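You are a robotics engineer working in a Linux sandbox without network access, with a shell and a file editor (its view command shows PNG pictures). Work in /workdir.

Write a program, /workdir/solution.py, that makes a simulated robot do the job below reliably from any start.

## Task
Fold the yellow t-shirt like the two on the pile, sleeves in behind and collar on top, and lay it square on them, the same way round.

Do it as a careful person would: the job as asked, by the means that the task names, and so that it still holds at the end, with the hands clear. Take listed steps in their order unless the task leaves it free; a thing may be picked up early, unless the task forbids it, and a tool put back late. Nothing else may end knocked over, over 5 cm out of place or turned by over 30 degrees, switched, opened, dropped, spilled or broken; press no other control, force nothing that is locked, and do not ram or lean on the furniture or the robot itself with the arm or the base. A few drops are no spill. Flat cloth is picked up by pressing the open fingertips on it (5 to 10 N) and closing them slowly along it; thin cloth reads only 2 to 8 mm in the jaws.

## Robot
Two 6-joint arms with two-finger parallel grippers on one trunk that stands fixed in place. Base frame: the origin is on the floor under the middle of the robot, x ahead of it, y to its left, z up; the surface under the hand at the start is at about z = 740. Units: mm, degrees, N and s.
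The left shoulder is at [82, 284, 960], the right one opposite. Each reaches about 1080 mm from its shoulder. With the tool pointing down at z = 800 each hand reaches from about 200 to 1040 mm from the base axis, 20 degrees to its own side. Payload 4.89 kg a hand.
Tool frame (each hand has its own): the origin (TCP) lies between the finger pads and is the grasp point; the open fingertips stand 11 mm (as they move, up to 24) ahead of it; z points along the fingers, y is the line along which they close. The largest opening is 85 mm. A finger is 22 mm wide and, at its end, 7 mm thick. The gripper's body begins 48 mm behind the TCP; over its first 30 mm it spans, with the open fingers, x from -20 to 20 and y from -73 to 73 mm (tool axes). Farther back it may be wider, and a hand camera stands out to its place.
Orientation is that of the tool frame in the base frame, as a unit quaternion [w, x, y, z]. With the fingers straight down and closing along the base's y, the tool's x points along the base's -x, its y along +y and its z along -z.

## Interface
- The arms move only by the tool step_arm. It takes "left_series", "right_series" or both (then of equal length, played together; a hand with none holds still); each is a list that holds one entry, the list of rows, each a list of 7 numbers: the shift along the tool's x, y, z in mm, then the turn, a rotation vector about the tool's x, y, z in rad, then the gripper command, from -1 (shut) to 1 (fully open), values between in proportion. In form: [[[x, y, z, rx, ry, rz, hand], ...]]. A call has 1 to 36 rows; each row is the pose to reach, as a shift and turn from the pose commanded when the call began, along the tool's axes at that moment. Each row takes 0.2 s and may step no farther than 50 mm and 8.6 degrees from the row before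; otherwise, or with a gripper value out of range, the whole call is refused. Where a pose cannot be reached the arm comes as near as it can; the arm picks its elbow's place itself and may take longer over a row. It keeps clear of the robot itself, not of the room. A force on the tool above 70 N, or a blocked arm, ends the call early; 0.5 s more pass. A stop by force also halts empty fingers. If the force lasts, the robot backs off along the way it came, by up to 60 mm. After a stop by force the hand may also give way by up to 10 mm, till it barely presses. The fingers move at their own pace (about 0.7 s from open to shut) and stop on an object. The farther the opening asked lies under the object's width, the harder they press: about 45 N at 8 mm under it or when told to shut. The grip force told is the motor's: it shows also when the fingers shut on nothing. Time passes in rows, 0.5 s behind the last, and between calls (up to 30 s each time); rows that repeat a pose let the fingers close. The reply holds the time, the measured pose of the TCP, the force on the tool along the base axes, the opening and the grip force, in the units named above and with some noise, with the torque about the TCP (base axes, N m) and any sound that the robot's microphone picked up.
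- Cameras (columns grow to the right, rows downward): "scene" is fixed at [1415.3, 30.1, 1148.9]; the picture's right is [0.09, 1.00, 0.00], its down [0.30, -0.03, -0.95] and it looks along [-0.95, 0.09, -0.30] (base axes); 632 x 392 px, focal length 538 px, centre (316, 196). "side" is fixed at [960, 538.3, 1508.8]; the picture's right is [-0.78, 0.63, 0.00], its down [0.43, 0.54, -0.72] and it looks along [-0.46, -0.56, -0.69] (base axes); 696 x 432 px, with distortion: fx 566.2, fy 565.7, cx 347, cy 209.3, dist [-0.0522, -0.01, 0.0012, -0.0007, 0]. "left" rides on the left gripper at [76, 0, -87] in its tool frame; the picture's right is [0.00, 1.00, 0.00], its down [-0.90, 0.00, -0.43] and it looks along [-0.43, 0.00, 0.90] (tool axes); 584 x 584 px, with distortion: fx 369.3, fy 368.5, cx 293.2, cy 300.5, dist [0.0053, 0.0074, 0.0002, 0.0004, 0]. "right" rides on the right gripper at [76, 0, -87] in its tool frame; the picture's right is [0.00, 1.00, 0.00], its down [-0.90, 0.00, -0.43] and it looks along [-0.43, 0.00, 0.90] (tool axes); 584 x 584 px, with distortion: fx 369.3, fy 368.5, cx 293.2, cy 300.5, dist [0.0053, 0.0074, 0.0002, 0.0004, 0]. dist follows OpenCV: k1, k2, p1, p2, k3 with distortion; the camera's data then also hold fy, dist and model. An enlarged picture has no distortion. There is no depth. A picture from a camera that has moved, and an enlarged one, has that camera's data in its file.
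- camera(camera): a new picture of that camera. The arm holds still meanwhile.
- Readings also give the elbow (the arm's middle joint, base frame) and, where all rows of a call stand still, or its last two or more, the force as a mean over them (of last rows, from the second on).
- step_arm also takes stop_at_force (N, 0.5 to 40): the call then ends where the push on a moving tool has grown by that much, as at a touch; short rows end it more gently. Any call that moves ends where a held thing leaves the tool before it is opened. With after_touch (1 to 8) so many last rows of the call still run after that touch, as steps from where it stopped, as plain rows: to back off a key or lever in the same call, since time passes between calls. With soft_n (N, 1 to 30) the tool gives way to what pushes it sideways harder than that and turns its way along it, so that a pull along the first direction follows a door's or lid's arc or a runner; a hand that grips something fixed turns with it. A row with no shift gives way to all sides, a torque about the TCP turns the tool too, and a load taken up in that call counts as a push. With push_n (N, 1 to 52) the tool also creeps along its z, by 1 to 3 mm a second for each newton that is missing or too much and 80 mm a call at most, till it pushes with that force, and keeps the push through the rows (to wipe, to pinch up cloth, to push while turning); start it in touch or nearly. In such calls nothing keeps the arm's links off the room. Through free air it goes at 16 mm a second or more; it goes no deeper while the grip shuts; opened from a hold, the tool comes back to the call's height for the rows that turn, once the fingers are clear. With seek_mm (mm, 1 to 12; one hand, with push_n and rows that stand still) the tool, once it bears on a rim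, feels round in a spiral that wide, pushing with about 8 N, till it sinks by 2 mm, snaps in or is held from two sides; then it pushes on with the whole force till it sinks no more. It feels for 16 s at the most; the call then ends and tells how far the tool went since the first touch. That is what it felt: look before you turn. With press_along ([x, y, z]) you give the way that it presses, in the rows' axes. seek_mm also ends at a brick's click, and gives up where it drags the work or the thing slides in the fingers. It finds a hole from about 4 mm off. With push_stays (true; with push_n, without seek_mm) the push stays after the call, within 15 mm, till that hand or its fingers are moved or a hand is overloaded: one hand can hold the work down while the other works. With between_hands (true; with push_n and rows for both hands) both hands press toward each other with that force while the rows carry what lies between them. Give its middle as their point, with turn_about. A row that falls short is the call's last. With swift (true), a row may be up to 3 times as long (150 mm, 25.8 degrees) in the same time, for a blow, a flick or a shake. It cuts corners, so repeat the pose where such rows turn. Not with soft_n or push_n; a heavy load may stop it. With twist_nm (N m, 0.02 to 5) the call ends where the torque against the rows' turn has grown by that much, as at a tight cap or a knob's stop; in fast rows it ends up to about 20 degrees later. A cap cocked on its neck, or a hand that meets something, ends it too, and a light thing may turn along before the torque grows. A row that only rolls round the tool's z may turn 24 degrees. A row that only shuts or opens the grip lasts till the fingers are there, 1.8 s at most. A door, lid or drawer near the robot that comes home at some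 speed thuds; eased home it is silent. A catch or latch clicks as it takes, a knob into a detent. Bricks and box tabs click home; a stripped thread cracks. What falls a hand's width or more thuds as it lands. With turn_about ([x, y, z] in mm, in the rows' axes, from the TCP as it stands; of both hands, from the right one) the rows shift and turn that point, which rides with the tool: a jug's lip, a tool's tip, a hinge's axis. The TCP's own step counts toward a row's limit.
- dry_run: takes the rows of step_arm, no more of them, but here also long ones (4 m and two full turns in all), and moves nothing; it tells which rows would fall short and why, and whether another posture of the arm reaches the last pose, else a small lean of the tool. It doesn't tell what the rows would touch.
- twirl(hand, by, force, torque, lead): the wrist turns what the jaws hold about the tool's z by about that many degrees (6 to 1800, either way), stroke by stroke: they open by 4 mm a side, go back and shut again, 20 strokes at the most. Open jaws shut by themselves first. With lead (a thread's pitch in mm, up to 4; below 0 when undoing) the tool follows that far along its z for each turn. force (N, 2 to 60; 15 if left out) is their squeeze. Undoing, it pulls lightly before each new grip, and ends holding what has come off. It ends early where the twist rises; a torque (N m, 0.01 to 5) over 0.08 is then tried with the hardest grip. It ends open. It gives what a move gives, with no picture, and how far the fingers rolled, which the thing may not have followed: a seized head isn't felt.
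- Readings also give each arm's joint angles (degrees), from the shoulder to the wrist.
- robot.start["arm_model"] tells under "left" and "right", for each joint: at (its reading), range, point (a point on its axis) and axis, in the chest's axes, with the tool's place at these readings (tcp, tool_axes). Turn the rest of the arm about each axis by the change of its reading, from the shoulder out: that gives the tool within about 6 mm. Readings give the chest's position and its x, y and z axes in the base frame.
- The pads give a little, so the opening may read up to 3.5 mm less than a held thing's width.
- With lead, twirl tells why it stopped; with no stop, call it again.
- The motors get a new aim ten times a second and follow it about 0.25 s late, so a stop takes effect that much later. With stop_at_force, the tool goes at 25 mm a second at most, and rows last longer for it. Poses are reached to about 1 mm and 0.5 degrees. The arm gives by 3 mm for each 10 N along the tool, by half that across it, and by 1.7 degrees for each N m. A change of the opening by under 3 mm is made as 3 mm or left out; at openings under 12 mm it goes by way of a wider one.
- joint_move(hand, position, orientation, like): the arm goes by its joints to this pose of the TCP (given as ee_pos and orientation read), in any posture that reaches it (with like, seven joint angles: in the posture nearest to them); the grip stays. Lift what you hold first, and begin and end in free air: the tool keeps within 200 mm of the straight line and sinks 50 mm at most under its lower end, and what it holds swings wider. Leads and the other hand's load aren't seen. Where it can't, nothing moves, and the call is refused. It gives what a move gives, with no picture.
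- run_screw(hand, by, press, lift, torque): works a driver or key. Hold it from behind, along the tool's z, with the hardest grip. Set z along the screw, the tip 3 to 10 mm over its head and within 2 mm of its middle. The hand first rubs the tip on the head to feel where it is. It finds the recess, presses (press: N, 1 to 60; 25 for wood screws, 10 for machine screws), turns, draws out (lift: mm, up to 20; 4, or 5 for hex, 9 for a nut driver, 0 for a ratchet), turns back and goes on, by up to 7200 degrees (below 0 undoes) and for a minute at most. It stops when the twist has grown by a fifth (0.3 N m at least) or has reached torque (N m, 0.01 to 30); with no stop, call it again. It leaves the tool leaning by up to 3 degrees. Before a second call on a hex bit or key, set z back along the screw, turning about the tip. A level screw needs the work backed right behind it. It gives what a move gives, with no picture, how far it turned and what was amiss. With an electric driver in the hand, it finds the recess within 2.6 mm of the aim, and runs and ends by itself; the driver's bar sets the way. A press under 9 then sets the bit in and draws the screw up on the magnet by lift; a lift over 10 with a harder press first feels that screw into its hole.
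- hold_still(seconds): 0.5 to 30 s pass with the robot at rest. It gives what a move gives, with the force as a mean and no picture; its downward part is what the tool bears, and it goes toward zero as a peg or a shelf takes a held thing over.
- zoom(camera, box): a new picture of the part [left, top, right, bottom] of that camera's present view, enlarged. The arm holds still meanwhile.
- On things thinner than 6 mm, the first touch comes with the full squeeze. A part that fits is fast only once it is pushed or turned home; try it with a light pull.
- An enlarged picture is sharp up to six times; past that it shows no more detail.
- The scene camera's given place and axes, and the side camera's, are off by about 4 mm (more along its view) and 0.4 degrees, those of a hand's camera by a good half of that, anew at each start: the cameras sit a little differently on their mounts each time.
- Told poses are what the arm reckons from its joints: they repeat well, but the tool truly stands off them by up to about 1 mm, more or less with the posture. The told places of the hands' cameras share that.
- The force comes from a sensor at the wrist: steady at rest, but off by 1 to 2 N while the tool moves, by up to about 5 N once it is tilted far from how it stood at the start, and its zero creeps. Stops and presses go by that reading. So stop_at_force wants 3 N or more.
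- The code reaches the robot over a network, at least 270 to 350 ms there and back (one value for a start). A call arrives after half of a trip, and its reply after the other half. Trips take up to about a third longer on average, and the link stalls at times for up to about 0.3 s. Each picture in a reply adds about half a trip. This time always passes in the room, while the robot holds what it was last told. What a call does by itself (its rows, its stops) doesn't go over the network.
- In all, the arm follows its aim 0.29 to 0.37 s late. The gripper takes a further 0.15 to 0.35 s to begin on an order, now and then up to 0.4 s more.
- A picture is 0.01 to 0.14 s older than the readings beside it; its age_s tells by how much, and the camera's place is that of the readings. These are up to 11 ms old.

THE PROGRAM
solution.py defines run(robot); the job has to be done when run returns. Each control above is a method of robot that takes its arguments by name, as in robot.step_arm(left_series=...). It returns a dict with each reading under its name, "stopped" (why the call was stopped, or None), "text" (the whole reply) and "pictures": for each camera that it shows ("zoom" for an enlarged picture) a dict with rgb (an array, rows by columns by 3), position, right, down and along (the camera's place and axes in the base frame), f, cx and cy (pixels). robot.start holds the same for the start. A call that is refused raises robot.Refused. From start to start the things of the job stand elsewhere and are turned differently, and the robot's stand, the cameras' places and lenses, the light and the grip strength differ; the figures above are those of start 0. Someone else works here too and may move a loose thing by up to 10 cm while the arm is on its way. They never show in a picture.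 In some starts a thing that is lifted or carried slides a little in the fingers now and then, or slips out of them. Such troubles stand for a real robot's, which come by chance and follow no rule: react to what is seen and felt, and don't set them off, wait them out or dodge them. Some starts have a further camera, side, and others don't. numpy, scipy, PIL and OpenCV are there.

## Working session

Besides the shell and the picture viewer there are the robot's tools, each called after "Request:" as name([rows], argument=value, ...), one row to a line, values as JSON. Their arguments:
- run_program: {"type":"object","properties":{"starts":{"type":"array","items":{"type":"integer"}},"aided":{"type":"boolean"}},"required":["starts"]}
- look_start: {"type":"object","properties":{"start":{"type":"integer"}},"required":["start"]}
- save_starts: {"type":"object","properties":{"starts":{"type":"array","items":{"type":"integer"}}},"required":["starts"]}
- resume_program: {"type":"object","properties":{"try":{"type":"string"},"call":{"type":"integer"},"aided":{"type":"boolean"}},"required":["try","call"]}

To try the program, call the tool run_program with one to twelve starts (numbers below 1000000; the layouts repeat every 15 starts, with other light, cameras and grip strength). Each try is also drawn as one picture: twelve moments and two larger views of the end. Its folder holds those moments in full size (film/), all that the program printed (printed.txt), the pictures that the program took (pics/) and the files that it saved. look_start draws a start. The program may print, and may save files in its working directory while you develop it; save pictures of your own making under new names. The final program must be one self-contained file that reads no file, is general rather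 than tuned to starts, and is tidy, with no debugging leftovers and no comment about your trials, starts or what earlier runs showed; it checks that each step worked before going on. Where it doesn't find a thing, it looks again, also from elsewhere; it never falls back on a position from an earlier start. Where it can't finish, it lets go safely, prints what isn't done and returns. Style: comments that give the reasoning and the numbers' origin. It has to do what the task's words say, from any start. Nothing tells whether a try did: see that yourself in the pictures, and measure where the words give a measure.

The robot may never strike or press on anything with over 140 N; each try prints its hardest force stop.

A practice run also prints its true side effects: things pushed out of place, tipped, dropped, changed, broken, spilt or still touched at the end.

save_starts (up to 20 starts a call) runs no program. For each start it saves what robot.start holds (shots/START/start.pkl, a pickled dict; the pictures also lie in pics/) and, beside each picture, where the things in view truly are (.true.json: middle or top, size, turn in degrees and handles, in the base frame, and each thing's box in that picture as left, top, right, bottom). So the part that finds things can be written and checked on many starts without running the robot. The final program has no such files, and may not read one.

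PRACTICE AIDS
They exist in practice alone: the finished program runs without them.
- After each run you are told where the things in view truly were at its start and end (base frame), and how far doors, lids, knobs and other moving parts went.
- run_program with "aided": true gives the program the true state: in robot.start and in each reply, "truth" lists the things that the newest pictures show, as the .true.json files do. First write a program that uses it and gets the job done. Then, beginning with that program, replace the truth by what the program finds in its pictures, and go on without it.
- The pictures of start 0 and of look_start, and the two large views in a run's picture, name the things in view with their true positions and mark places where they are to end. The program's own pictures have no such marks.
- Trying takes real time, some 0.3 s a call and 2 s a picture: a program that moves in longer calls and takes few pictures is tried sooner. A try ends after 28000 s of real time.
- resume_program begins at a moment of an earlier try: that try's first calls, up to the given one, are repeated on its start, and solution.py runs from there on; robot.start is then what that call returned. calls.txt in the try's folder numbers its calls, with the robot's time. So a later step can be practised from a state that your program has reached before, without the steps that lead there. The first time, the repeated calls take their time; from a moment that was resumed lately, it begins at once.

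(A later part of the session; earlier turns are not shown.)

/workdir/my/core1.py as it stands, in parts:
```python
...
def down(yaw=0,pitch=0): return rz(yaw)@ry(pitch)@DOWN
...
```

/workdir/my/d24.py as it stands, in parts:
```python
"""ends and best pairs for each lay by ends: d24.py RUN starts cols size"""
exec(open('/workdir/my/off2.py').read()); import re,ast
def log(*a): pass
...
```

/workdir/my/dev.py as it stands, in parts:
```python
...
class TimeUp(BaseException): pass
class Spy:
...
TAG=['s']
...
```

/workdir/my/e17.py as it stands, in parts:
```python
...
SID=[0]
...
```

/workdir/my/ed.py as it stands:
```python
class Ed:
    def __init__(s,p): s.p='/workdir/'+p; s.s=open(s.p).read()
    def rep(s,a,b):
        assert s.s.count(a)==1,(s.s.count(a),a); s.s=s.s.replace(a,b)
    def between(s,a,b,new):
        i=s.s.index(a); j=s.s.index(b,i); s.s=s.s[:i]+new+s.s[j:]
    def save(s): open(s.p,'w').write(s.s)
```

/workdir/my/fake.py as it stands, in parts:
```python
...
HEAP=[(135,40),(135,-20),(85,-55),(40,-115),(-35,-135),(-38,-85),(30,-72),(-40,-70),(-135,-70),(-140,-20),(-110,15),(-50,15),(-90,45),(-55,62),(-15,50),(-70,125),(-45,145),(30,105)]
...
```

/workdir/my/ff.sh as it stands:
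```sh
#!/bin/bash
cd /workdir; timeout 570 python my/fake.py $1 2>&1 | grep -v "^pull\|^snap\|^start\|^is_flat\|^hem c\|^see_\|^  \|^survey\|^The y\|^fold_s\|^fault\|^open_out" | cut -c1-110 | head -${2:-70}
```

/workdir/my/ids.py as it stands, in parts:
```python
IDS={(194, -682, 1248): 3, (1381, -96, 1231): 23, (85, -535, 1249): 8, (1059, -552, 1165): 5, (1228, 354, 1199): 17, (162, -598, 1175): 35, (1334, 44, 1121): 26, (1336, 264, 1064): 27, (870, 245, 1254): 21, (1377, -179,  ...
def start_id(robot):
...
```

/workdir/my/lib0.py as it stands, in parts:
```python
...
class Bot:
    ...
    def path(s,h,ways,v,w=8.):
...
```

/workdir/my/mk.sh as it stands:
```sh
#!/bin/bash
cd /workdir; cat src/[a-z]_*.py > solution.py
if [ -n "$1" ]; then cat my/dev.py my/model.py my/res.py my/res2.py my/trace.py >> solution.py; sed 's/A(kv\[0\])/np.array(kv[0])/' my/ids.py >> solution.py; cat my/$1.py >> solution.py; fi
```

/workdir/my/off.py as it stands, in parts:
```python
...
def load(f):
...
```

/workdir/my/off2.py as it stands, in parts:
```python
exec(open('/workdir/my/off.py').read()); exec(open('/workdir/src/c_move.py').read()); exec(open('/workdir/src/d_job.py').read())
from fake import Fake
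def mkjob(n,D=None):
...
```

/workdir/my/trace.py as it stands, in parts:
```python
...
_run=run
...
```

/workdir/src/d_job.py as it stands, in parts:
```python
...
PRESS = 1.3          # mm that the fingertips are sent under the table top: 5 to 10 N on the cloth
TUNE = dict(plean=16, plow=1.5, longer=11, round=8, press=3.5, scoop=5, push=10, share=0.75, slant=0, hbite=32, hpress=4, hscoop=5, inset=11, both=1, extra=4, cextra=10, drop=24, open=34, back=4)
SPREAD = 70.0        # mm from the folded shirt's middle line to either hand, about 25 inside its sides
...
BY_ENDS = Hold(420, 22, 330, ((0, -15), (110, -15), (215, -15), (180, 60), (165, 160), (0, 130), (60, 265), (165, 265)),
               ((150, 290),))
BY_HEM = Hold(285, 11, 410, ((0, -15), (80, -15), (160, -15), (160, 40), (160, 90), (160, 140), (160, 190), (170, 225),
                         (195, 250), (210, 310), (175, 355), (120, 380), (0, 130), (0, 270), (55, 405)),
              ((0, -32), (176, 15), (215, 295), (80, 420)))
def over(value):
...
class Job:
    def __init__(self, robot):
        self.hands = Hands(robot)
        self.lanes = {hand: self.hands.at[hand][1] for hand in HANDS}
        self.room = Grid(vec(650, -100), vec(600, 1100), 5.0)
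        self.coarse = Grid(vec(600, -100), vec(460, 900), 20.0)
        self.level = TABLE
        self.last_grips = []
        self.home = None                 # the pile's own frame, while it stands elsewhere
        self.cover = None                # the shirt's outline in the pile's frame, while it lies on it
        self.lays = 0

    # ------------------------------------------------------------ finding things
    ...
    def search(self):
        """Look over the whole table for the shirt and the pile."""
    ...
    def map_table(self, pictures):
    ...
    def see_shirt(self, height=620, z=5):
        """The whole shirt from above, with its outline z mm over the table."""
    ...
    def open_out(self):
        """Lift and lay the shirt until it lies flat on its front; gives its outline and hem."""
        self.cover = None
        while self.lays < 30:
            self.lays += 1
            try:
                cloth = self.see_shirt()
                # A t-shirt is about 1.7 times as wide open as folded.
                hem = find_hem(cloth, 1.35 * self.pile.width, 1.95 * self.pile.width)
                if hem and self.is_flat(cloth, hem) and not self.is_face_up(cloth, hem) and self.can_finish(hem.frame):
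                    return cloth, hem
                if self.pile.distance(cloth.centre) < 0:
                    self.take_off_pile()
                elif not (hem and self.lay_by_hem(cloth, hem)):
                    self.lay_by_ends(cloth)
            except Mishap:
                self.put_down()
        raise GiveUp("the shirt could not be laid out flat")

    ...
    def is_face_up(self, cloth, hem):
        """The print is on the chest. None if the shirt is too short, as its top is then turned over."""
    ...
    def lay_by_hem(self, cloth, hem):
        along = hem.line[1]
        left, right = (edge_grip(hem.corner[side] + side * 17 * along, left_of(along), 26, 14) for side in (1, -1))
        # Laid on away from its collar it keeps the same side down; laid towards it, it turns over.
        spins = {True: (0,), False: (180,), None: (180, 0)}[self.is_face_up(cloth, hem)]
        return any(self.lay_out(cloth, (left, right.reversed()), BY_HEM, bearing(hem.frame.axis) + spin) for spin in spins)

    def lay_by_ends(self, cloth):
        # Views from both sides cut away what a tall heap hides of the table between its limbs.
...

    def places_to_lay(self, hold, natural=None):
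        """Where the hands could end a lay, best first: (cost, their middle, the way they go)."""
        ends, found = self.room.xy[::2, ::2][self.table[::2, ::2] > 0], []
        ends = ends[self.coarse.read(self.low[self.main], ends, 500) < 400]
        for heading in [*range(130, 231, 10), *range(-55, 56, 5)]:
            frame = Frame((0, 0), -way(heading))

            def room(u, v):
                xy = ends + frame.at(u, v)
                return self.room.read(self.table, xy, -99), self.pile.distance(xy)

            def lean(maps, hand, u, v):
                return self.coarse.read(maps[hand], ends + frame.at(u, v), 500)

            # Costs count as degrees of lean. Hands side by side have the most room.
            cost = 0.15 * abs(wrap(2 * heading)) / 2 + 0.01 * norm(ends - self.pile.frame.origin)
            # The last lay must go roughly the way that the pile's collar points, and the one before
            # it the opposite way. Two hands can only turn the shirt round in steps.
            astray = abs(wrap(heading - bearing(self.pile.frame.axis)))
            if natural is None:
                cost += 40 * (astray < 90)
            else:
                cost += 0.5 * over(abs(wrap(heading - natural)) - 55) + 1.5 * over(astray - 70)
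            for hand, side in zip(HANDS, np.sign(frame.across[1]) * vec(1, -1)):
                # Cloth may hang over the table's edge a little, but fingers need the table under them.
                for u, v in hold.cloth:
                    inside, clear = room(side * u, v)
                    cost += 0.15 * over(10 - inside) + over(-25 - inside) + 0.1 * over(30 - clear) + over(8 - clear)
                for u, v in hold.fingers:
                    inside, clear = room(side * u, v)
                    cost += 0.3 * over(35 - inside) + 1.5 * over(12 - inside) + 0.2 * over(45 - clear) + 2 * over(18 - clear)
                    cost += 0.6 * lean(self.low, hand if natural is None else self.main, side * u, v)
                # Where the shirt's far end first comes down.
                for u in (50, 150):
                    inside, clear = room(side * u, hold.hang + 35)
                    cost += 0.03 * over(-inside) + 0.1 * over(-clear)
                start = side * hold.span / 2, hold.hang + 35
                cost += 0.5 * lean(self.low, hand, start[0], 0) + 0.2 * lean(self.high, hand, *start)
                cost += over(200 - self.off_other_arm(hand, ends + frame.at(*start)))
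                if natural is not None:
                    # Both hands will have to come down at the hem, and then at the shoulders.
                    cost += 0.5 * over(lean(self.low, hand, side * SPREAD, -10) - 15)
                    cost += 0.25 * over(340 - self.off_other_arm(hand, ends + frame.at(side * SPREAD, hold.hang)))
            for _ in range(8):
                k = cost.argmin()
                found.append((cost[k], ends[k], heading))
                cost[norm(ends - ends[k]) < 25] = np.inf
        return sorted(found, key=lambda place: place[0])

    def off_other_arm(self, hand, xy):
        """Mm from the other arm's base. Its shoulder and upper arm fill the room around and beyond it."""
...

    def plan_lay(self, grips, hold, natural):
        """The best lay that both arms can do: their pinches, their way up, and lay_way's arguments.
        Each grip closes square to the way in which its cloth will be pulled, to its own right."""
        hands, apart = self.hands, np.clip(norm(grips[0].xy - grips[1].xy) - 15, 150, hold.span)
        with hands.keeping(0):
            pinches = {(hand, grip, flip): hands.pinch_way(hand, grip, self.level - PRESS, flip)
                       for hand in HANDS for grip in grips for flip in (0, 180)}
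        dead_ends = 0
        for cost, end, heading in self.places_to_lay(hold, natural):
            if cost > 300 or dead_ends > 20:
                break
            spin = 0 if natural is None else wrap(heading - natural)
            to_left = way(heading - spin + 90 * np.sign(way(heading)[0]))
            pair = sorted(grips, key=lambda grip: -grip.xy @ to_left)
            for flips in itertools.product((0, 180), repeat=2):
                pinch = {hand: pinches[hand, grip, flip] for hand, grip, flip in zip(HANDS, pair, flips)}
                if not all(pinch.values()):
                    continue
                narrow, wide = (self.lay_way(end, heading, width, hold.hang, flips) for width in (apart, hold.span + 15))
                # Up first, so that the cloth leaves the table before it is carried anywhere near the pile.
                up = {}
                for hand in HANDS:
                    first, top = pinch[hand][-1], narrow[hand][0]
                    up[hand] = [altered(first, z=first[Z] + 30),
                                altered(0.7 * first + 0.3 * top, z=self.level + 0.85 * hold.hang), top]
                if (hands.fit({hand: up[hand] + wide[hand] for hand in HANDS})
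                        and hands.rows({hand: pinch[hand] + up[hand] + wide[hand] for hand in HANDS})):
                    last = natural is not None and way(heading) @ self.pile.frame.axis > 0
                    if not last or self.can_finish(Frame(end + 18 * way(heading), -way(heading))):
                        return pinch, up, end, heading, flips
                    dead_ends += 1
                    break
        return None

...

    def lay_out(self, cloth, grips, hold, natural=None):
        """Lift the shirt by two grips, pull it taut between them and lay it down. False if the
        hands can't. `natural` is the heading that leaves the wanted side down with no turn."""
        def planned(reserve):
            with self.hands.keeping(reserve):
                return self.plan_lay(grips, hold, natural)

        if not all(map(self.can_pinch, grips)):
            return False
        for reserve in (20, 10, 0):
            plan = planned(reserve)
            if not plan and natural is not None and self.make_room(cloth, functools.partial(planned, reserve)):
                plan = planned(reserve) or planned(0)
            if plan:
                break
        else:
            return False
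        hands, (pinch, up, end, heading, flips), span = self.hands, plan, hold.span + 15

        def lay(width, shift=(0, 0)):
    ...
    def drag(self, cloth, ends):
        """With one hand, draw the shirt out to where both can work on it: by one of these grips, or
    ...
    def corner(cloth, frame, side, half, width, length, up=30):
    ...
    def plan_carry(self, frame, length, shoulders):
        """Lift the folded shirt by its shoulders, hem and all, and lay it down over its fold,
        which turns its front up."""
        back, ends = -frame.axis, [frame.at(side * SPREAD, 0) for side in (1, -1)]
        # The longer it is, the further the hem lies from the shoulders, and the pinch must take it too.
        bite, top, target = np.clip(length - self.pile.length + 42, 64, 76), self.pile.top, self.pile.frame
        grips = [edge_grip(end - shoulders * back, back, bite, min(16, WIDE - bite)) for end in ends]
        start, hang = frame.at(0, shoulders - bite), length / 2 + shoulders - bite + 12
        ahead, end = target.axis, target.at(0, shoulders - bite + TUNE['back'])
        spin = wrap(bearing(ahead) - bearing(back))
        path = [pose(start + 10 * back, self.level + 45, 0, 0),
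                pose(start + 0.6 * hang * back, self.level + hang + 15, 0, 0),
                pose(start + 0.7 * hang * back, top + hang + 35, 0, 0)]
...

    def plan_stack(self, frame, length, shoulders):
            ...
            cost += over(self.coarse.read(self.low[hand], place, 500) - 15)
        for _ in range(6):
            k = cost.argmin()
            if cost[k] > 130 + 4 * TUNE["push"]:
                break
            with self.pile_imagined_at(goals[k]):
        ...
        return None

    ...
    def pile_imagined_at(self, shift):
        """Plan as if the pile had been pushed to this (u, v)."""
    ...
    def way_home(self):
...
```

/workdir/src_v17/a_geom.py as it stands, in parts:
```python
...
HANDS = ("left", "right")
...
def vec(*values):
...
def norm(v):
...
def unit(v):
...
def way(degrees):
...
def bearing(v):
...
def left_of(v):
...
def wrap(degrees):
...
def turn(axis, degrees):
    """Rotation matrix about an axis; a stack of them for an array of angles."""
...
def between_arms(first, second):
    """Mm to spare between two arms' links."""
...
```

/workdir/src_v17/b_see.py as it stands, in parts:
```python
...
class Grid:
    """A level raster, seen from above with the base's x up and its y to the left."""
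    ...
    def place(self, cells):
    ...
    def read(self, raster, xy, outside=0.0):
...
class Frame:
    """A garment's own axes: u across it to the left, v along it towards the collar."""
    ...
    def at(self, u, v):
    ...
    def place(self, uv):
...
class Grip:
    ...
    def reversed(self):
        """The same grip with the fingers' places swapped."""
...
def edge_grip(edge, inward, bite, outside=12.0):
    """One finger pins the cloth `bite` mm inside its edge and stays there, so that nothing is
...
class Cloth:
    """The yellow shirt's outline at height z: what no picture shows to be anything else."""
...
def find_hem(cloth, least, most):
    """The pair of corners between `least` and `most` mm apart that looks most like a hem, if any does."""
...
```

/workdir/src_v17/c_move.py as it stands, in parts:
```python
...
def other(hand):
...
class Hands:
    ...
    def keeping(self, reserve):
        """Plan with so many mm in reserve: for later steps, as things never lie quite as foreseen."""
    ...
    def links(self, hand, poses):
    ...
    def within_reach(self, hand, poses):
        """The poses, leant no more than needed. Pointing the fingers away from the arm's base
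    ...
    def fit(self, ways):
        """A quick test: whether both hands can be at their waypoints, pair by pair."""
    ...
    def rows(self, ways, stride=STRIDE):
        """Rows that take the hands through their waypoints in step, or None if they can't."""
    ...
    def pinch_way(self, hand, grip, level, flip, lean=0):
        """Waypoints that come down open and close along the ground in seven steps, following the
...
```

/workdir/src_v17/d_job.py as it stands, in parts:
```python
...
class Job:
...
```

View /workdir/my/v.png

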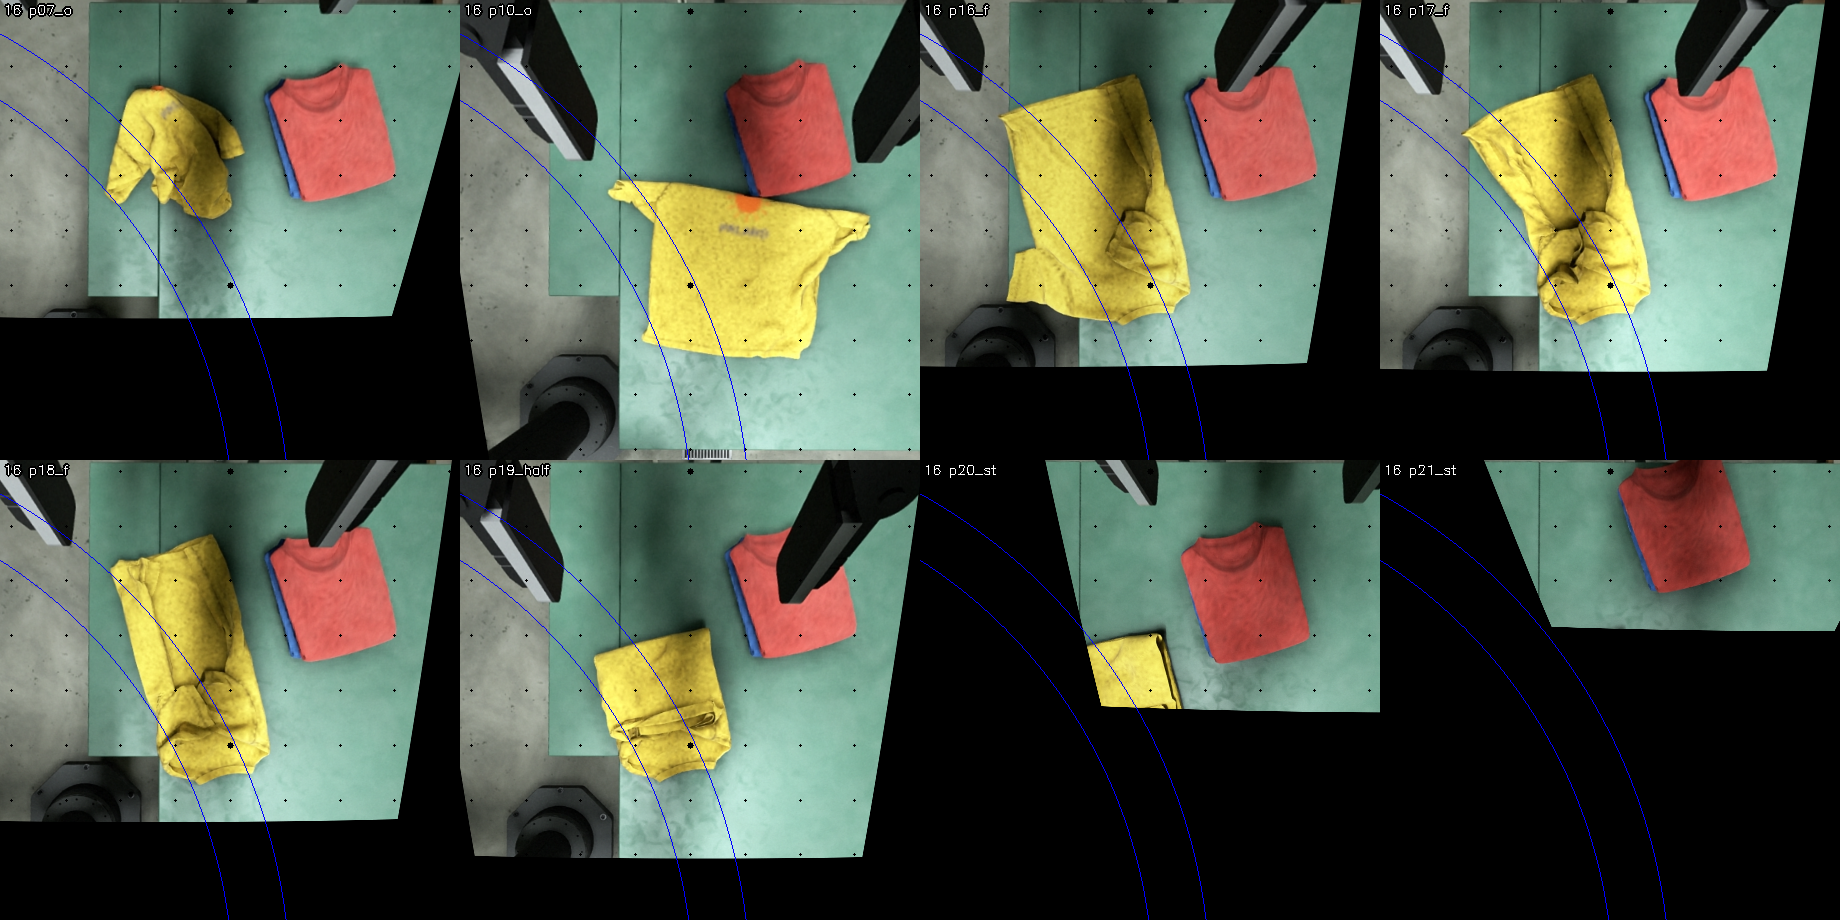

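```bash
cd /workdir; python - <<'EOF'
import sys; sys.path.insert(0,'my')
from ed import Ed
e=Ed('src/d_job.py')
e.rep('''        self.cover = None
        while self.lays < 30:
''','''        self.cover, by_hem = None, 0
        while self.lays < 30:
''')
e.rep('''                elif not (hem and self.lay_by_hem(cloth, hem)):
                    self.lay_by_ends(cloth)
''','''                elif hem and by_hem < 6 and self.lay_by_hem(cloth, hem):
                    by_hem += 1
                else:
                    by_hem = 0
                    self.lay_by_ends(cloth)
''')
e.rep('''        spins = {True: (0,), False: (180,), None: (180, 0)}[self.is_face_up(cloth, hem)]
        return any(self.lay_out(cloth, (left, right.reversed()), BY_HEM, bearing(hem.frame.axis) + spin) for spin in spins)
''','''        spins = {True: (0,), False: (180,), None: (180, 0)}[self.is_face_up(cloth, hem)]
        return any(self.lay_out(cloth, (left, right.reversed()), BY_HEM, bearing(hem.frame.axis) + spin, last)
                   for last in (True, False) for spin in spins)
''')
e.rep('''    def places_to_lay(self, hold, natural=None):
        """Where the hands could end a lay, best first: (cost, their middle, the way they go)."""
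''','''    def places_to_lay(self, hold):
        """Where the hands could end a lay, best first: (cost, their middle, the way they go)."""
''')
e.between('''            # The last lay must go roughly''','''            for hand, side in zip(HANDS, np.sign(frame.across[1]) * vec(1, -1)):''','''            # The last lay must go roughly the way that the pile's collar points, and the one before
            # it the opposite way.
            astray = abs(wrap(heading - bearing(self.pile.frame.axis)))
            cost += 1.5 * np.clip(astray - 70, 0, 20) if hold is BY_HEM else 40 * (astray < 90)
''')
e.rep("hand if natural is None else self.main","self.main if hold is BY_HEM else hand")
e.rep('''                if natural is not None:
                    # Both hands will have to come down at the hem, and then at the shoulders.
                    cost += 0.5 * over(lean(self.low, hand, side * SPREAD, -10) - 15)
                    cost += 0.25 * over(340 - self.off_other_arm(hand, ends + frame.at(side * SPREAD, hold.hang)))
''','''                # Both hands will have to come down at its far end, and to fold it also at the near one.
                if hold is BY_HEM:
                    cost += 0.5 * over(lean(self.low, hand, side * SPREAD, -10) - 15)
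                    cost += 0.25 * over(340 - self.off_other_arm(hand, ends + frame.at(side * SPREAD, hold.hang)))
                else:
                    cost += over(345 - self.off_other_arm(hand, ends + frame.at(side * 150, 260)))
''')
e.between('''    def plan_lay(self''','''        hands, apart = self.hands''','''    def places_by_hem(self, natural, last):
        """The places for a last lay, or else for one that turns the shirt towards the best of those.
        Two hands can only turn it round in steps, of 100 degrees at the most."""
        places = self.places_to_lay(BY_HEM)
        lasts = [place for place in places if way(place[2]) @ self.pile.frame.axis > 0]
        return sorted(((cost + 0.5 * over(abs(wrap(heading - natural)) - 55) + (not last) * (abs(wrap(heading - lasts[0][2])) - 100),
                        end, heading) for cost, end, heading in (lasts if last else places) if abs(wrap(heading - natural)) <= 100),
                      key=lambda place: place[0])

    def plan_lay(self, grips, hold, natural, last):
        """The best lay that both arms can do: their pinches, their way up, and lay_way's arguments.
        Each grip closes square to the way in which its cloth will be pulled, to its own right."""
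''')
e.rep("for cost, end, heading in self.places_to_lay(hold, natural):","for cost, end, heading in self.places_by_hem(natural, last) if hold is BY_HEM else self.places_to_lay(hold):")
e.rep('''                    last = natural is not None and way(heading) @ self.pile.frame.axis > 0
''','')
e.rep('''    def lay_out(self, cloth, grips, hold, natural=None):
        """Lift the shirt by two grips, pull it taut between them and lay it down. False if the
        hands can't. `natural` is the heading that leaves the wanted side down with no turn."""''','''    def lay_out(self, cloth, grips, hold, natural=None, last=False):
        """Lift the shirt by two grips, pull it taut between them and lay it down. False if the
        hands can't. `natural` is the heading that leaves the wanted side down with no turn; after a
        `last` lay it must be possible to fold the shirt where it lies."""''')
e.rep("return self.plan_lay(grips, hold, natural)","return self.plan_lay(grips, hold, natural, last)")
e.rep("        if not all(map(self.can_pinch, grips)):\n","        if not all(map(self.can_pinch, grips)) or last and not self.places_by_hem(natural, last):\n")
e.rep("if not plan and natural is not None and self.make_room","if not plan and last and self.make_room")
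e.rep('''        for _ in range(6):
            k = cost.argmin()
            if cost[k] > 130 + 4 * TUNE["push"]:
''','''        # With no reserve left to give up, the search goes further.
        count, most = (6, 170) if self.hands.reserve else (14, 240)
        for _ in range(count):
            k = cost.argmin()
            if cost[k] > most:
''')
e.save()
EOF
cat > my/d22.py <<'EOF'
exec(open('/workdir/my/off2.py').read()); import time
def log(*a): pass
job=mkjob(1); H=job.hands; pile=job.pile
print([ (round(c),e.tolist(),h) for c,e,h in job.places_to_lay(BY_ENDS)[:8]])
print([ (round(c),e.tolist(),h) for c,e,h in job.places_to_lay(BY_HEM)[:8]])
for s in(16,31):
    p,t,_=load(f'/workdir/runs/017_start{s}/p10_o.pkl'); c=Cloth(Grid(vec(520,-560),400,2.),[p],745.); hem=find_hem(c,240,350); print(hem.corner,bearing(hem.frame.axis))
    along = hem.line[1]
    left, right = (edge_grip(hem.corner[side] + side * 17 * along, left_of(along), 26, 14) for side in (1, -1)); right=right.reversed()
    pin={(h,f):H.pinch_way(h,g,738,f) for h,g in zip(HANDS,(left,right)) for f in(0,180)}
    for k,w in pin.items(): print(k,w and np.round(w[3]))
    for f1 in(0,180):
        for f2 in(0,180):
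            w={'left':pin['left',f1],'right':pin['right',f2]}
            if all(w.values()): print(f1,f2,between_arms(*[H.links(h,H.within_reach(h,w[h])) for h in HANDS]).min(),bool(H.rows(w)))
    for r in(20,0):
        t0=time.time()
        with H.keeping(r): pl=job.plan_lay((left,right),BY_HEM,bearing(hem.frame.axis),True); print(r,pl and pl[2:],time.time()-t0)
EOF
python my/d22.py
```

```text
[(30, [300.0, -600.0], 190), (30, [290.0, -570.0], 180), (31, [390.0, -570.0], 210), (32, [310.0, -570.0], 190), (33, [290.0, -600.0], 180), (34, [440.0, -570.0], 220), (36, [300.0, -630.0], 190), (37, [320.0, -560.0], 180)]
[(106, [690.0, -380.0], 40), (119, [690.0, -390.0], 35), (129, [680.0, -370.0], 45), (142, [670.0, -400.0], 40), (145, [720.0, -380.0], 35), (149, [680.0, -400.0], 45), (152, [710.0, -360.0], 40), (173, [660.0, -370.0], 40)]
{1: array([ 400.62178397, -413.93531918]), -1: array([ 368.79741371, -695.49310835])} -5.500072215652537
('left', 0) [ 405. -432.  737.  -95.   -0.   -4.   40.]
('left', 180) [ 405. -432.  737.   85.   -0.   -4.   40.]
('right', 0) [ 376. -679.  736.   85.    0.    0.   40.]
('right', 180) [ 376. -679.  736.  -95.    0.    0.   40.]
0 0 17.9025621768605 True
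0 180 17.9025621768605 True
180 0 17.9025621768605 True
180 180 17.9025621768605 True
20 None 2.0977864265441895
0 None 2.1958277225494385
{1: array([ 377.83172424, -414.86607182]), -1: array([ 348.75962869, -703.38880416])} -9.096138631190772
('left', 0) [ 382. -432.  737.  -96.   -0.   -2.   40.]
('left', 180) [ 382. -432.  737.   84.   -0.   -2.   40.]
('right', 0) [ 356. -687.  736.   84.    0.    0.   40.]
('right', 180) [ 356. -687.  736.  -96.    0.    0.   40.]
0 0 -5.810833237687575 False
0 180 -5.810833237687575 False
180 0 -5.810833237687575 False
180 180 -5.810833237687575 False
20 None 2.100177764892578
0 None 2.201345682144165
```

```bash
cd /workdir; python - <<'EOF'
import sys; sys.path.insert(0,'my')
from ed import Ed
e=Ed('src/d_job.py')
e.between('''        with hands.keeping(0):
            pinches = {(hand''','''        dead_ends = 0''','''
        # The wrists lean apart if the arms are too near each other.
        @functools.cache
        def pinches(pair, flips):
            with hands.keeping(0):
                for splay in (0, 14):
                    leans = np.outer((splay, -splay), unit(pair[1].xy - pair[0].xy))
                    pinch = {hand: hands.pinch_way(hand, grip, self.level - PRESS, flip, lean)
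                             for hand, grip, flip, lean in zip(HANDS, pair, flips, leans)}
                    if all(pinch.values()) and hands.fit(pinch):
                        return pinch
            return None

''')
e.rep("pair = sorted(grips, key=lambda grip: -grip.xy @ to_left)","pair = tuple(sorted(grips, key=lambda grip: -grip.xy @ to_left))")
e.rep('''                pinch = {hand: pinches[hand, grip, flip] for hand, grip, flip in zip(HANDS, pair, flips)}
                if not all(pinch.values()):
                    continue
''','''                pinch = pinches(pair, flips)
                if not pinch:
                    continue
''')
e.save()
EOF
cat >> my/off2.py <<'EOF'
def realjob(run,s):
    """job with the table map and pile of a real run"""
    import re,ast
    job=mkjob(s%15); d=f'/workdir/runs/{run}_start{s:d}/' if s>9 else glob.glob(f'/workdir/runs/{run}_start*{s}/')[0]
    job.map_table([load(f)[0] for f in sorted(glob.glob(d+'p0[1-4]_s.pkl'))])
    m=re.search(r'^survey (\[.*?\]) (.*)',open(d+'log.txt').read(),re.M); b,w,l,top,lev=map(float,m[2].split()); P=job.pile
    P.frame=Frame(ast.literal_eval(m[1]),way(b)); P.width,P.length,P.top,job.level=w,l,top,lev
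    return job
EOF
cat > my/d22.py <<'EOF'
exec(open('/workdir/my/off2.py').read()); import time
def log(*a): pass
for s in(16,31):
    job=realjob('017',s); H=job.hands; pile=job.pile
    print([ (round(c),e.tolist(),h) for c,e,h in job.places_to_lay(BY_HEM)[:5]])
    p,t,_=load(f'/workdir/runs/017_start{s}/p10_o.pkl'); c=Cloth(Grid(vec(520,-560),400,2.),[p],745.); hem=find_hem(c,240,350); print(hem.corner,bearing(hem.frame.axis))
    along = hem.line[1]
    left, right = (edge_grip(hem.corner[side] + side * 17 * along, left_of(along), 26, 14) for side in (1, -1)); right=right.reversed()
    for sh in((0,0),(-130,0)):
      for r in(20,10,0):
        t0=time.time()
        with H.keeping(r),job.pile_imagined_at(sh): pl=job.plan_lay((left,right),BY_HEM,bearing(hem.frame.axis),True); print(sh,r,pl and pl[2:],round(time.time()-t0,1))
EOF
python my/d22.py
```

```text
[(81, [670.0, -360.0], 45), (82, [690.0, -370.0], 40), (87, [650.0, -350.0], 50), (89, [650.0, -380.0], 45), (92, [700.0, -390.0], 35)]
{1: array([ 400.62178397, -413.93531918]), -1: array([ 368.79741371, -695.49310835])} -5.500072215652537
(0, 0) 20 (array([ 810., -370.]), 15, (0, 0)) 5.5
(0, 0) 10 (array([ 830., -370.]), 20, (0, 0)) 3.8
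(0, 0) 0 (array([ 840., -370.]), 15, (0, 0)) 3.9
(-130, 0) 20 None 8.9
(-130, 0) 10 None 13.9
(-130, 0) 0 (array([ 780., -430.]), 25, (0, 0)) 3.8
[(85, [670.0, -370.0], 45), (86, [650.0, -360.0], 50), (88, [690.0, -380.0], 40), (93, [700.0, -390.0], 35), (94, [650.0, -390.0], 45)]
{1: array([ 377.83172424, -414.86607182]), -1: array([ 348.75962869, -703.38880416])} -9.096138631190772
(0, 0) 20 (array([ 830., -370.]), 20, (0, 0)) 3.6
(0, 0) 10 (array([ 830., -370.]), 20, (0, 0)) 4.4
(0, 0) 0 (array([ 840., -370.]), 15, (0, 0)) 4.4
(-130, 0) 20 None 8.5
(-130, 0) 10 None 11.8
(-130, 0) 0 (array([ 780., -430.]), 25, (0, 0)) 3.7
```

```bash
cd /workdir; for s in 17 18 19 20 23 24; do echo == $s; grep -h "^push_pile\|^see_stack\|^fault\|^stack\|^return_pile\|^lies_on\|TRUE" runs/016_start$s/log.txt | sed 's/.*TRUE//' | cut -c1-130 | sed -n '1,9p'; done; grep -A4 "^stack" runs/017_start33/log.txt | cut -c1-200;  grep -A12 "^stack" runs/017_start33/log.txt | grep "^t=" | cut -c1-200
```

```text
== 17
 corners [[94, -104], [-100, -101], [-82, 98], [101, 84]] neck [-24.0, 74.0] top 43.0 pile [740.0, -361.0] -90.0
stack (1, 7)
return_pile
 corners [[94, -104], [-100, -101], [-82, 98], [101, 84]] neck [-24.0, 74.0] top 43.0 pile [740.0, -361.0] -90.0
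 corners [[94, -104], [-100, -101], [-82, 98], [101, 84]] neck [-24.0, 74.0] top 43.0 pile [740.0, -361.0] -90.0
== 18
push_pile [0.9, 0.4] 20.0
push_pile [-0.4, 0.9] 300.6
push_pile [0.9, 0.4] 28.1
 corners [[94, -119], [-90, -121], [-87, 81], [96, 74]] neck [5.0, 79.0] top 35.0 pile [777.0, -209.0] -65.0
stack (1, 7)
push_pile [-0.9, -0.4] 30.9
 corners [[94, -121], [-90, -123], [-87, 78], [95, 73]] neck [6.0, 77.0] top 35.0 pile [747.0, -228.0] -63.0
push_pile [0.5, -0.9] 287.4
 corners [[68, -127], [-115, -127], [-106, 81], [73, 69]] neck [-19.0, 72.0] top 32.0 pile [881.0, -468.0] -65.0
== 19
push_pile [-0.1, 1.0] 340.0
 corners [[110, -105], [-86, -121], [-98, 59], [73, 87]] neck [-6.0, 75.0] top 40.0 pile [798.0, -193.0] -85.0
stack (1, 7)
push_pile [0.1, -1.0] 330.5
 corners [[-113, -129], [-125, 53], [43, 80], [82, -112]] neck [-38.0, 67.0] top 38.0 pile [837.0, -504.0] -87.0
return_pile
 corners [[-113, -129], [-125, 53], [43, 80], [82, -112]] neck [-38.0, 67.0] top 38.0 pile [837.0, -504.0] -87.0
 corners [[-113, -129], [-125, 53], [43, 80], [82, -112]] neck [-38.0, 67.0] top 38.0 pile [837.0, -504.0] -87.0
== 20
push_pile [-0.9, 0.4] 60.0
 corners [[-82, -108], [-82, 95], [87, 94], [105, -97]] neck [-1.0, 92.0] top 48.0 pile [730.0, -235.0] -109.0
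stack (1, 7)
push_pile [0.9, -0.3] 62.8
 corners [[-82, -100], [-83, 103], [88, 104], [106, -87]] neck [-2.0, 101.0] top 47.0 pile [786.0, -248.0] -104.0
return_pile
 corners [[-82, -100], [-83, 103], [88, 104], [106, -87]] neck [-2.0, 101.0] top 47.0 pile [786.0, -248.0] -104.0
 corners [[-82, -100], [-83, 103], [88, 104], [106, -87]] neck [-2.0, 101.0] top 47.0 pile [786.0, -248.0] -104.0
== 23
push_pile [0.2, 1.0] 320.0
push_pile [-1.0, 0.2] 92.9
 corners [[-103, -82], [-103, 70], [96, 93], [105, -100]] neck [15.0, 92.0] top 40.0 pile [781.0, -162.0] -103.0
stack (1, 7)
push_pile [-0.2, -1.0] 306.9
 corners [[-115, -82], [-116, 69], [74, 105], [94, -99]] neck [2.0, 93.0] top 40.0 pile [709.0, -458.0] -105.0
push_pile [1.0, -0.3] 100.2
 corners [[-115, -69], [-112, 82], [78, 112], [93, -91]] neck [6.0, 103.0] top 40.0 pile [800.0, -485.0] -107.0
return_pile
== 24
push_pile [1.0, 0.2] 40.0
push_pile [-0.3, 1.0] 296.9
push_pile [0.9, 0.3] 28.8
 corners [[101, -106], [-94, -103], [-89, 80], [103, 82]] neck [19.0, 94.0] top 36.0 pile [851.0, -200.0] -70.0
stack (1, 7)
push_pile [-0.9, -0.4] 69.6
 corners [[102, -109], [-94, -107], [-88, 78], [104, 80]] neck [19.0, 91.0] top 36.0 pile [782.0, -233.0] -67.0
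push_pile [0.4, -0.9] 287.9
 corners [[87, -107], [-110, -117], [-116, 67], [78, 82]] neck [-8.0, 87.0] top 35.0 pile [907.0, -487.0] -62.0
stack (1, 7)
push right [79.0, -240.0] [[16.0, -0.0], [16.0, -0.0], [16.0, -0.0]]
t=412.6 #149 real=5 | r12 [752, -117, 858] F=[-0.3, 0.6, 0.8] w=84.8 
t=417.5 #150 real=7 | r3 [752, -117, 760] F=[-0.5, 0.4, 1.0] w=84.8 
t=430.1 #151 real=206 | r8 [842, -385, 755] F=[-1.1, 1.4, 0.6] w=84.8 
t=412.6 #149 real=5 | r12 [752, -117, 858] F=[-0.3, 0.6, 0.8] w=84.8 
t=417.5 #150 real=7 | r3 [752, -117, 760] F=[-0.5, 0.4, 1.0] w=84.8 
t=430.1 #151 real=206 | r8 [842, -385, 755] F=[-1.1, 1.4, 0.6] w=84.8 
t=432.1 #152 real=4 | r5 [829, -355, 913] F=[-0.9, 0.6, 0.1] w=84.8 
t=435.3 #153 real=4 | r9 [795, -476, 1176] F=[-0.4, 0.1, -0.2] w=84.8 
t=438.4 #156 real=2 | r1 [800, -484, 1176] F=[-0.6, 0.1, 0.2] w=84.8 
```

```bash
cd /workdir; python - <<'EOF'
import sys; sys.path.insert(0,'my')
from ed import Ed
e=Ed('src/d_job.py')
e.rep('''        ahead, end = target.axis, target.at(0, shoulders - bite + TUNE['back'])
''','''        # As the pile is pushed back, the shirt creeps a little the same way.
        ahead, end = target.axis, target.place((0, shoulders - bite + TUNE['back']) - 6 * unit(self.way_home()))
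''')
e.save()
import cv2,glob,numpy as np
fs=sorted(glob.glob('shots/6/pics/*.png'))+sorted(glob.glob('shots/21/pics/*.png')); print(fs)
ims=[cv2.imread(f) for f in fs]; ims=[cv2.resize(i,(int(i.shape[1]*420/i.shape[0]),420)) for i in ims]
rows=[np.hstack(ims[:len(glob.glob('shots/6/pics/*.png'))]),np.hstack(ims[len(glob.glob('shots/6/pics/*.png')):])]
W=max(r.shape[1] for r in rows); cv2.imwrite('my/v.png',np.vstack([np.pad(r,((0,0),(0,W-r.shape[1]),(0,0))) for r in rows]))
import json,pickle
for f in glob.glob('shots/6/pics/*scene*.true.json')+glob.glob('shots/6/*scene*.true.json'): print(open(f).read()[:1500])
s=pickle.load(open('shots/6/start.pkl','rb')); print({k:v for k,v in s.items() if 'ee_pos' in k or 'elbow' in k})
EOF
```

```text
['shots/6/pics/000_left.png', 'shots/6/pics/000_right.png', 'shots/6/pics/000_scene.png', 'shots/6/pics/000_side.png', 'shots/21/pics/000_left.png', 'shots/21/pics/000_right.png', 'shots/21/pics/000_scene.png', 'shots/21/pics/000_side.png']
{"time_s": 0.0, "things": [{"name": "yellow t-shirt", "centre": [599.0, -295.0, 762.0], "corners": [[721.0, -216.0, 742.0], [553.0, -203.0, 745.0], [499.0, -357.0, 760.0], [680.0, -425.0, 746.0]], "top_z": 809.0, "own_corners": [[636.0, -306.0, 742.0], [650.0, -287.0, 741.0], [600.0, -204.0, 741.0], [691.0, -395.0, 743.0]], "lies_open": 0.27, "neck": [593.0, -345.0, 741.0], "box": [103, 275, 307, 392]}, {"name": "folded red t-shirt", "centre": [560.0, -9.0, 771.0], "size": [189.0, 229.0, 21.0], "yaw": 93.0, "tilt": 0, "foot_top_z": [761.0, 782.0], "box": [359, 318, 554, 392]}, {"name": "folded blue t-shirt", "centre": [548.0, -15.0, 750.0], "size": [189.0, 229.0, 21.0], "yaw": 91.0, "tilt": 0, "foot_top_z": [738.0, 762.0]}]}
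{'left_ee_pos': [473.2, -26.3, 1105.7], 'left_elbow': [140.0, 356.1, 1372.7], 'right_ee_pos': [463.0, -531.1, 1018.5], 'right_elbow': [-1.1, -369.9, 1378.0]}
```

View /workdir/my/v.png

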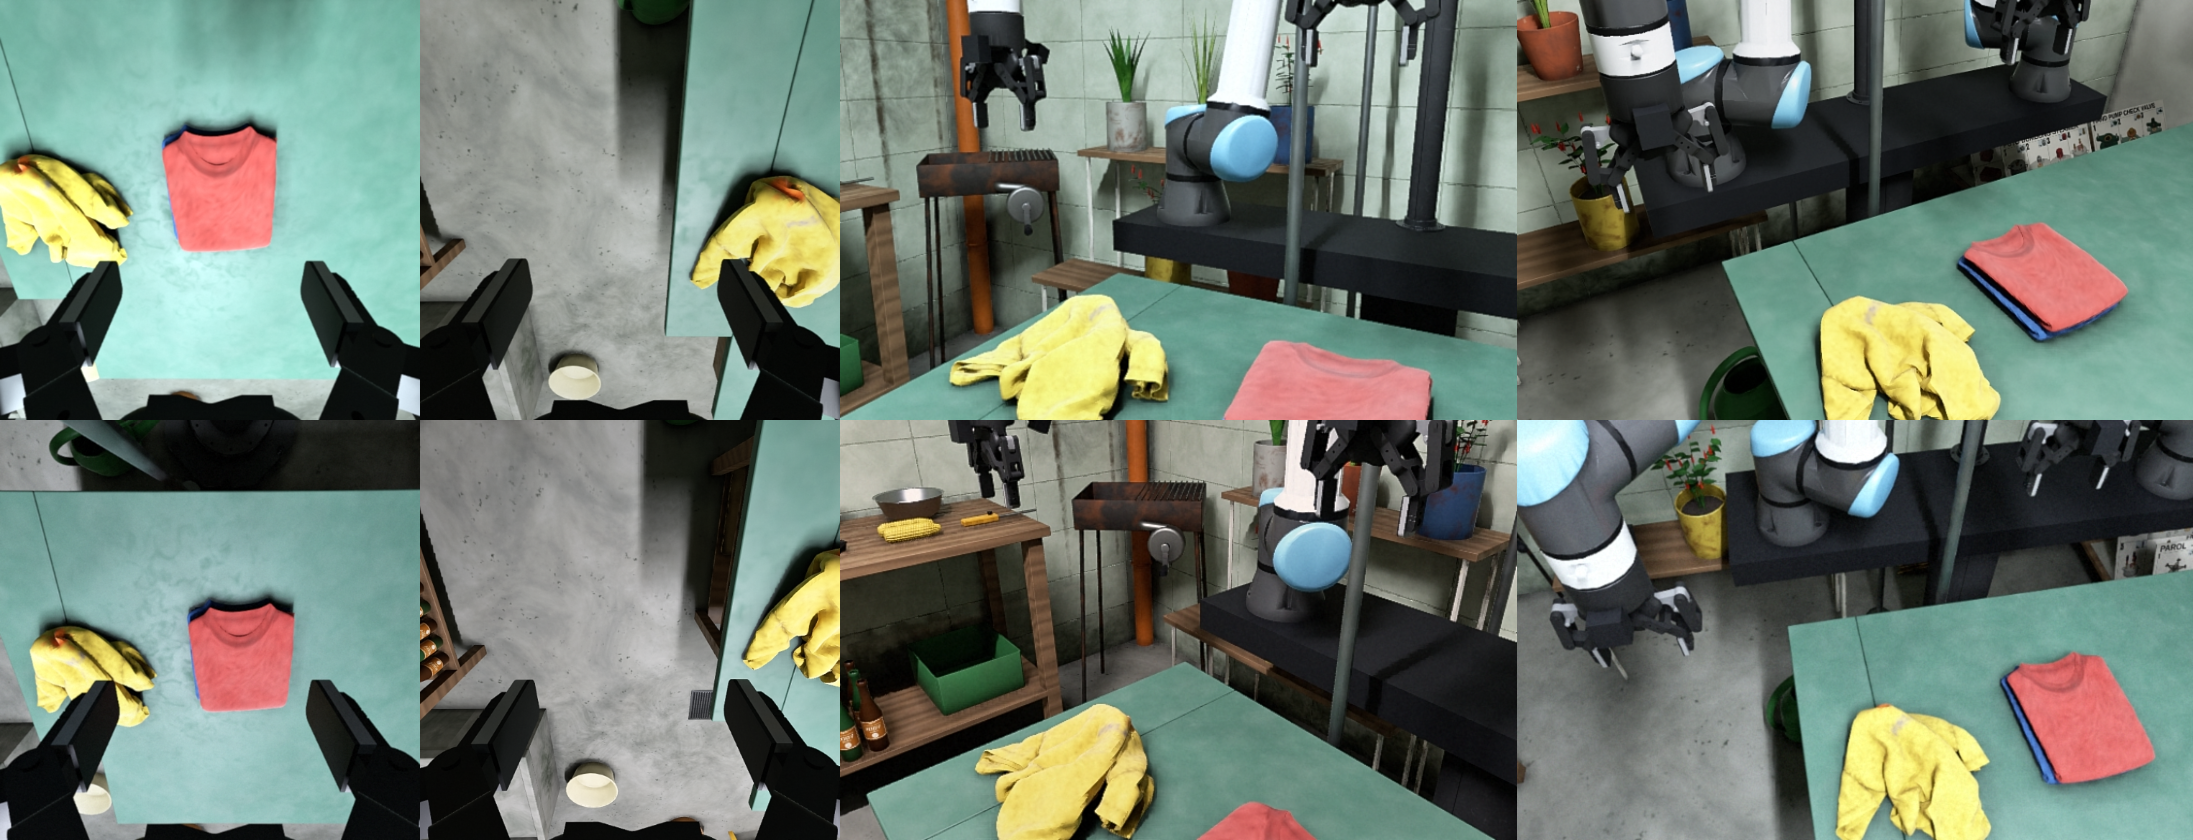

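```bash
cd /workdir; cat > my/e18.py <<'EOF'
TURN={15,19,22}; HEAP={28,23}; SID=[0]
_ifu=Job.is_face_up
def ifu(s,c,h):
    r=_ifu(s,c,h); log('face_up',r,bearing(h.frame.axis))
    return (not r) if SID[0] in TURN and r is not None else r
Job.is_face_up=ifu
_oo=Job.open_out
def oo(s):
    if SID[0] in HEAP:
        TAG[0]='o'; s.drag(s.see_shirt(),[])
    r=_oo(s)
    if SID[0] in TURN: raise TimeUp()
    return r
Job.open_out=oo
def run(robot):
    p=np.array(robot.start['pictures']['scene']['position'])
    SID[0]=sid=next((v for k,v in IDS.items() if np.linalg.norm(np.array(k)-p)<3),-1); log('start',sid,TUNE)
    try: _run(Spy(robot,460))
    except TimeUp: log('time up')
    except Exception: log(traceback.format_exc())
EOF
my/mk.sh e0; (my/ff.sh 0,1,2,3,4,7,12 100 | grep -v "^fold \|^push_pile\|^stack\|^return" > /tmp/o1 ) & (cd /workdir; sed 's#/tmp/fk#/tmp/fk2#g' my/fake.py > my/fake2.py; timeout 500 python my/fake2.py 8,9,10,11,13,14 2>&1 | grep "^==\|^plan_lay\|^flaws\|GIVE\|MISH\|Error" | cut -c1-100 > /tmp/o2); wait; cat /tmp/o1 /tmp/o2
```

```text
== start 0 sim 198 cpu 9.9
plan_lay 20 [839.3, -185.9] ([340.0, -210.0], 190, (0, 0))
plan_lay 20 [839.3, -185.9] ([680.0, 100.0], 50, (0, 0))
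fold_hem [542.2, -55.5] -131.0 179.5 222.3 ((1, 7), 15)
flaws [0.27, 0.38, 0.24, 0.32, 0.1, 0.34, 0.0]
== start 1 sim 301 cpu 26.3
plan_lay 20 [778.0, -673.0] ([640.0, -580.0], -10, (0, 0))
plan_lay 20 [778.0, -673.0] None
plan_lay 20 [814.2, -798.1] None
plan_lay 10 [778.2, -673.2] None
plan_lay 10 [813.8, -798.1] ([770.0, -440.0], 20, (0, 0))
push right [36.0, -125.0] [[16.0, 0.0], [16.0, 0.0], [14.0, -0.0]]
plan_lay 10 [814.2, -798.4] ([770.0, -440.0], 20, (0, 0))
fold_hem [573.9, -509.1] -159.4 180.0 223.7 ((0.2, 0), 15)
push right [-36.0, 125.0] [[-12.0, 0.0], [-6.0, -0.0], [16.0, 0.0]]
push right [114.0, 38.0] [[16.0, -0.0], [16.0, -0.0], [14.0, 0.0]]
push right [-86.0, 298.0] [[-14.0, 0.0], [-8.0, -0.0], [16.0, 0.0]]
push right [-116.0, -33.0] [[-2.0, -0.0], [4.0, 0.0], [16.0, -0.0]]
push right [80.0, -293.0] [[16.0, 0.0], [16.0, 0.0], [14.0, -0.0]]
flaws [0.28, 0.24, 0.18, 0.3, 0.1, 0.34, 0.0]
== start 2 sim 200 cpu 9.2
plan_lay 20 [740.0, -361.0] ([290.0, -300.0], 170, (0, 0))
plan_lay 20 [740.0, -361.0] ([630.0, -80.0], 40, (0, 0))
fold_hem [470.3, -214.0] -139.8 180.0 223.5 ((0.2, 7), 15)
flaws [0.18, 0.37, 0.14, 0.39, 0.1, 0.35, 0.0]
== start 3 sim 249 cpu 9.2
plan_lay 20 [880.2, -485.0] ([330.0, -400.0], 180, (0, 0))
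plan_lay 20 [880.2, -485.0] ([740.0, -190.0], 45, (0, 0))
fold_hem [594.3, -335.5] -134.9 179.5 223.1 ((0.2, 7), 15)
push right [75.0, 29.0] [[16.0, -0.0], [16.0, -0.0], [16.0, -0.0]]
push right [-108.0, 280.0] [[-16.0, -6.0], [-14.0, -3.0], [16.0, 0.0]]
push right [30.0, -303.0] [[16.0, 0.0], [16.0, 0.0], [14.0, -0.0]]
flaws [0.38, 0.61, 0.23, 0.16, 0.1, 0.37, 0.0]
== start 4 sim 253 cpu 10.4
plan_lay 20 [828.1, -521.0] ([320.0, -440.0], 170, (0, 0))
plan_lay 20 [828.1, -521.0] ([730.0, -220.0], 40, (0, 0))
fold_hem [573.3, -351.6] -140.0 180.0 224.1 ((0.2, 7), 15)
push right [60.0, 2.0] [[16.0, 0.0], [16.0, 0.0], [16.0, 0.0]]
push right [-13.0, 360.0] [[16.0, -0.0], [16.0, -0.0], [16.0, -0.0]]
push right [-47.0, -362.0] [[-8.0, -0.0], [-4.0, -0.0], [16.0, -0.0]]
flaws [0.4, 0.27, 0.18, 0.14, 0.1, 0.37, 0.0]
== start 7 sim 206 cpu 8.1
plan_lay 20 [750.5, 60.2] ([400.0, -290.0], 170, (180, 0))
plan_lay 20 [750.5, 60.2] ([620.0, -240.0], -40, (0, 0))
fold_hem [455.7, -109.3] 141.6 180.0 222.2 ((1, 0), 15)
flaws [0.39, 0.31, 0.19, 0.1, 0.1, 0.36, 0.0]
== start 12 sim 265 cpu 11.2
plan_lay 20 [808.1, -429.1] ([320.0, -350.0], 180, (0, 0))
plan_lay 20 [808.1, -429.1] ([670.0, -120.0], 45, (0, 0))
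fold_hem [525.3, -265.1] -134.7 180.5 223.2 ((0.2, 7), 15)
push right [-106.0, -237.0] [[16.0, 0.0], [16.0, 0.0], [16.0, 0.0]]
push right [-274.0, 122.0] [[12.0, -0.0], [16.0, -0.0], [16.0, -0.0]]
push right [106.0, 237.0] [[16.0, 0.0], [16.0, 0.0], [14.0, 0.0]]
push right [273.0, -122.0] [[16.0, -0.0], [16.0, -0.0], [14.0, -0.0]]
flaws [0.16, 0.47, 0.19, 0.41, 0.05, 0.34, 0.0]
== start 8 sim 256 cpu 10.1
plan_lay 20 [807.1, -482.1] ([320.0, -380.0], 180, (0, 0))
plan_lay 20 [807.1, -482.1] ([710.0, -180.0], 40, (0, 0))
flaws [0.04, 0.24, 0.23, 0.54, 0.1, 0.36, 0.0]
== start 9 sim 255 cpu 13.0
plan_lay 20 [840.2, -520.1] ([350.0, -420.0], 170, (0, 0))
plan_lay 20 [840.2, -520.1] ([730.0, -250.0], 35, (0, 0))
flaws [0.34, 0.33, 0.21, 0.24, 0.1, 0.37, 0.0]
== start 10 sim 208 cpu 18.0
plan_lay 20 [766.1, -285.9] None
plan_lay 10 [766.1, -285.9] ([280.0, -200.0], 170, (0, 0))
plan_lay 20 [766.1, -285.9] ([640.0, 10.0], 40, (0, 0))
flaws [0.05, 0.35, 0.21, 0.54, 0.1, 0.38, 0.0]
== start 11 sim 199 cpu 8.2
plan_lay 20 [746.2, -255.9] ([290.0, -170.0], 170, (0, 0))
plan_lay 20 [746.2, -255.9] ([620.0, 20.0], 40, (0, 0))
flaws [0.31, 0.36, 0.15, 0.25, 0.05, 0.35, 0.0]
== start 13 sim 203 cpu 7.8
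plan_lay 20 [749.1, 60.0] ([330.0, -270.0], 190, (0, 0))
plan_lay 20 [749.1, 60.0] ([610.0, -260.0], -45, (0, 0))
flaws [0.05, 0.33, 0.23, 0.44, 0.05, 0.37, 0.0]
== start 14 sim 204 cpu 8.5
plan_lay 20 [777.3, -283.0] ([430.0, -140.0], 210, (0, 0))
plan_lay 20 [777.3, -283.0] ([650.0, 10.0], 40, (0, 0))
flaws [0.39, 0.32, 0.18, 0.15, 0.1, 0.36, 0.0]
```

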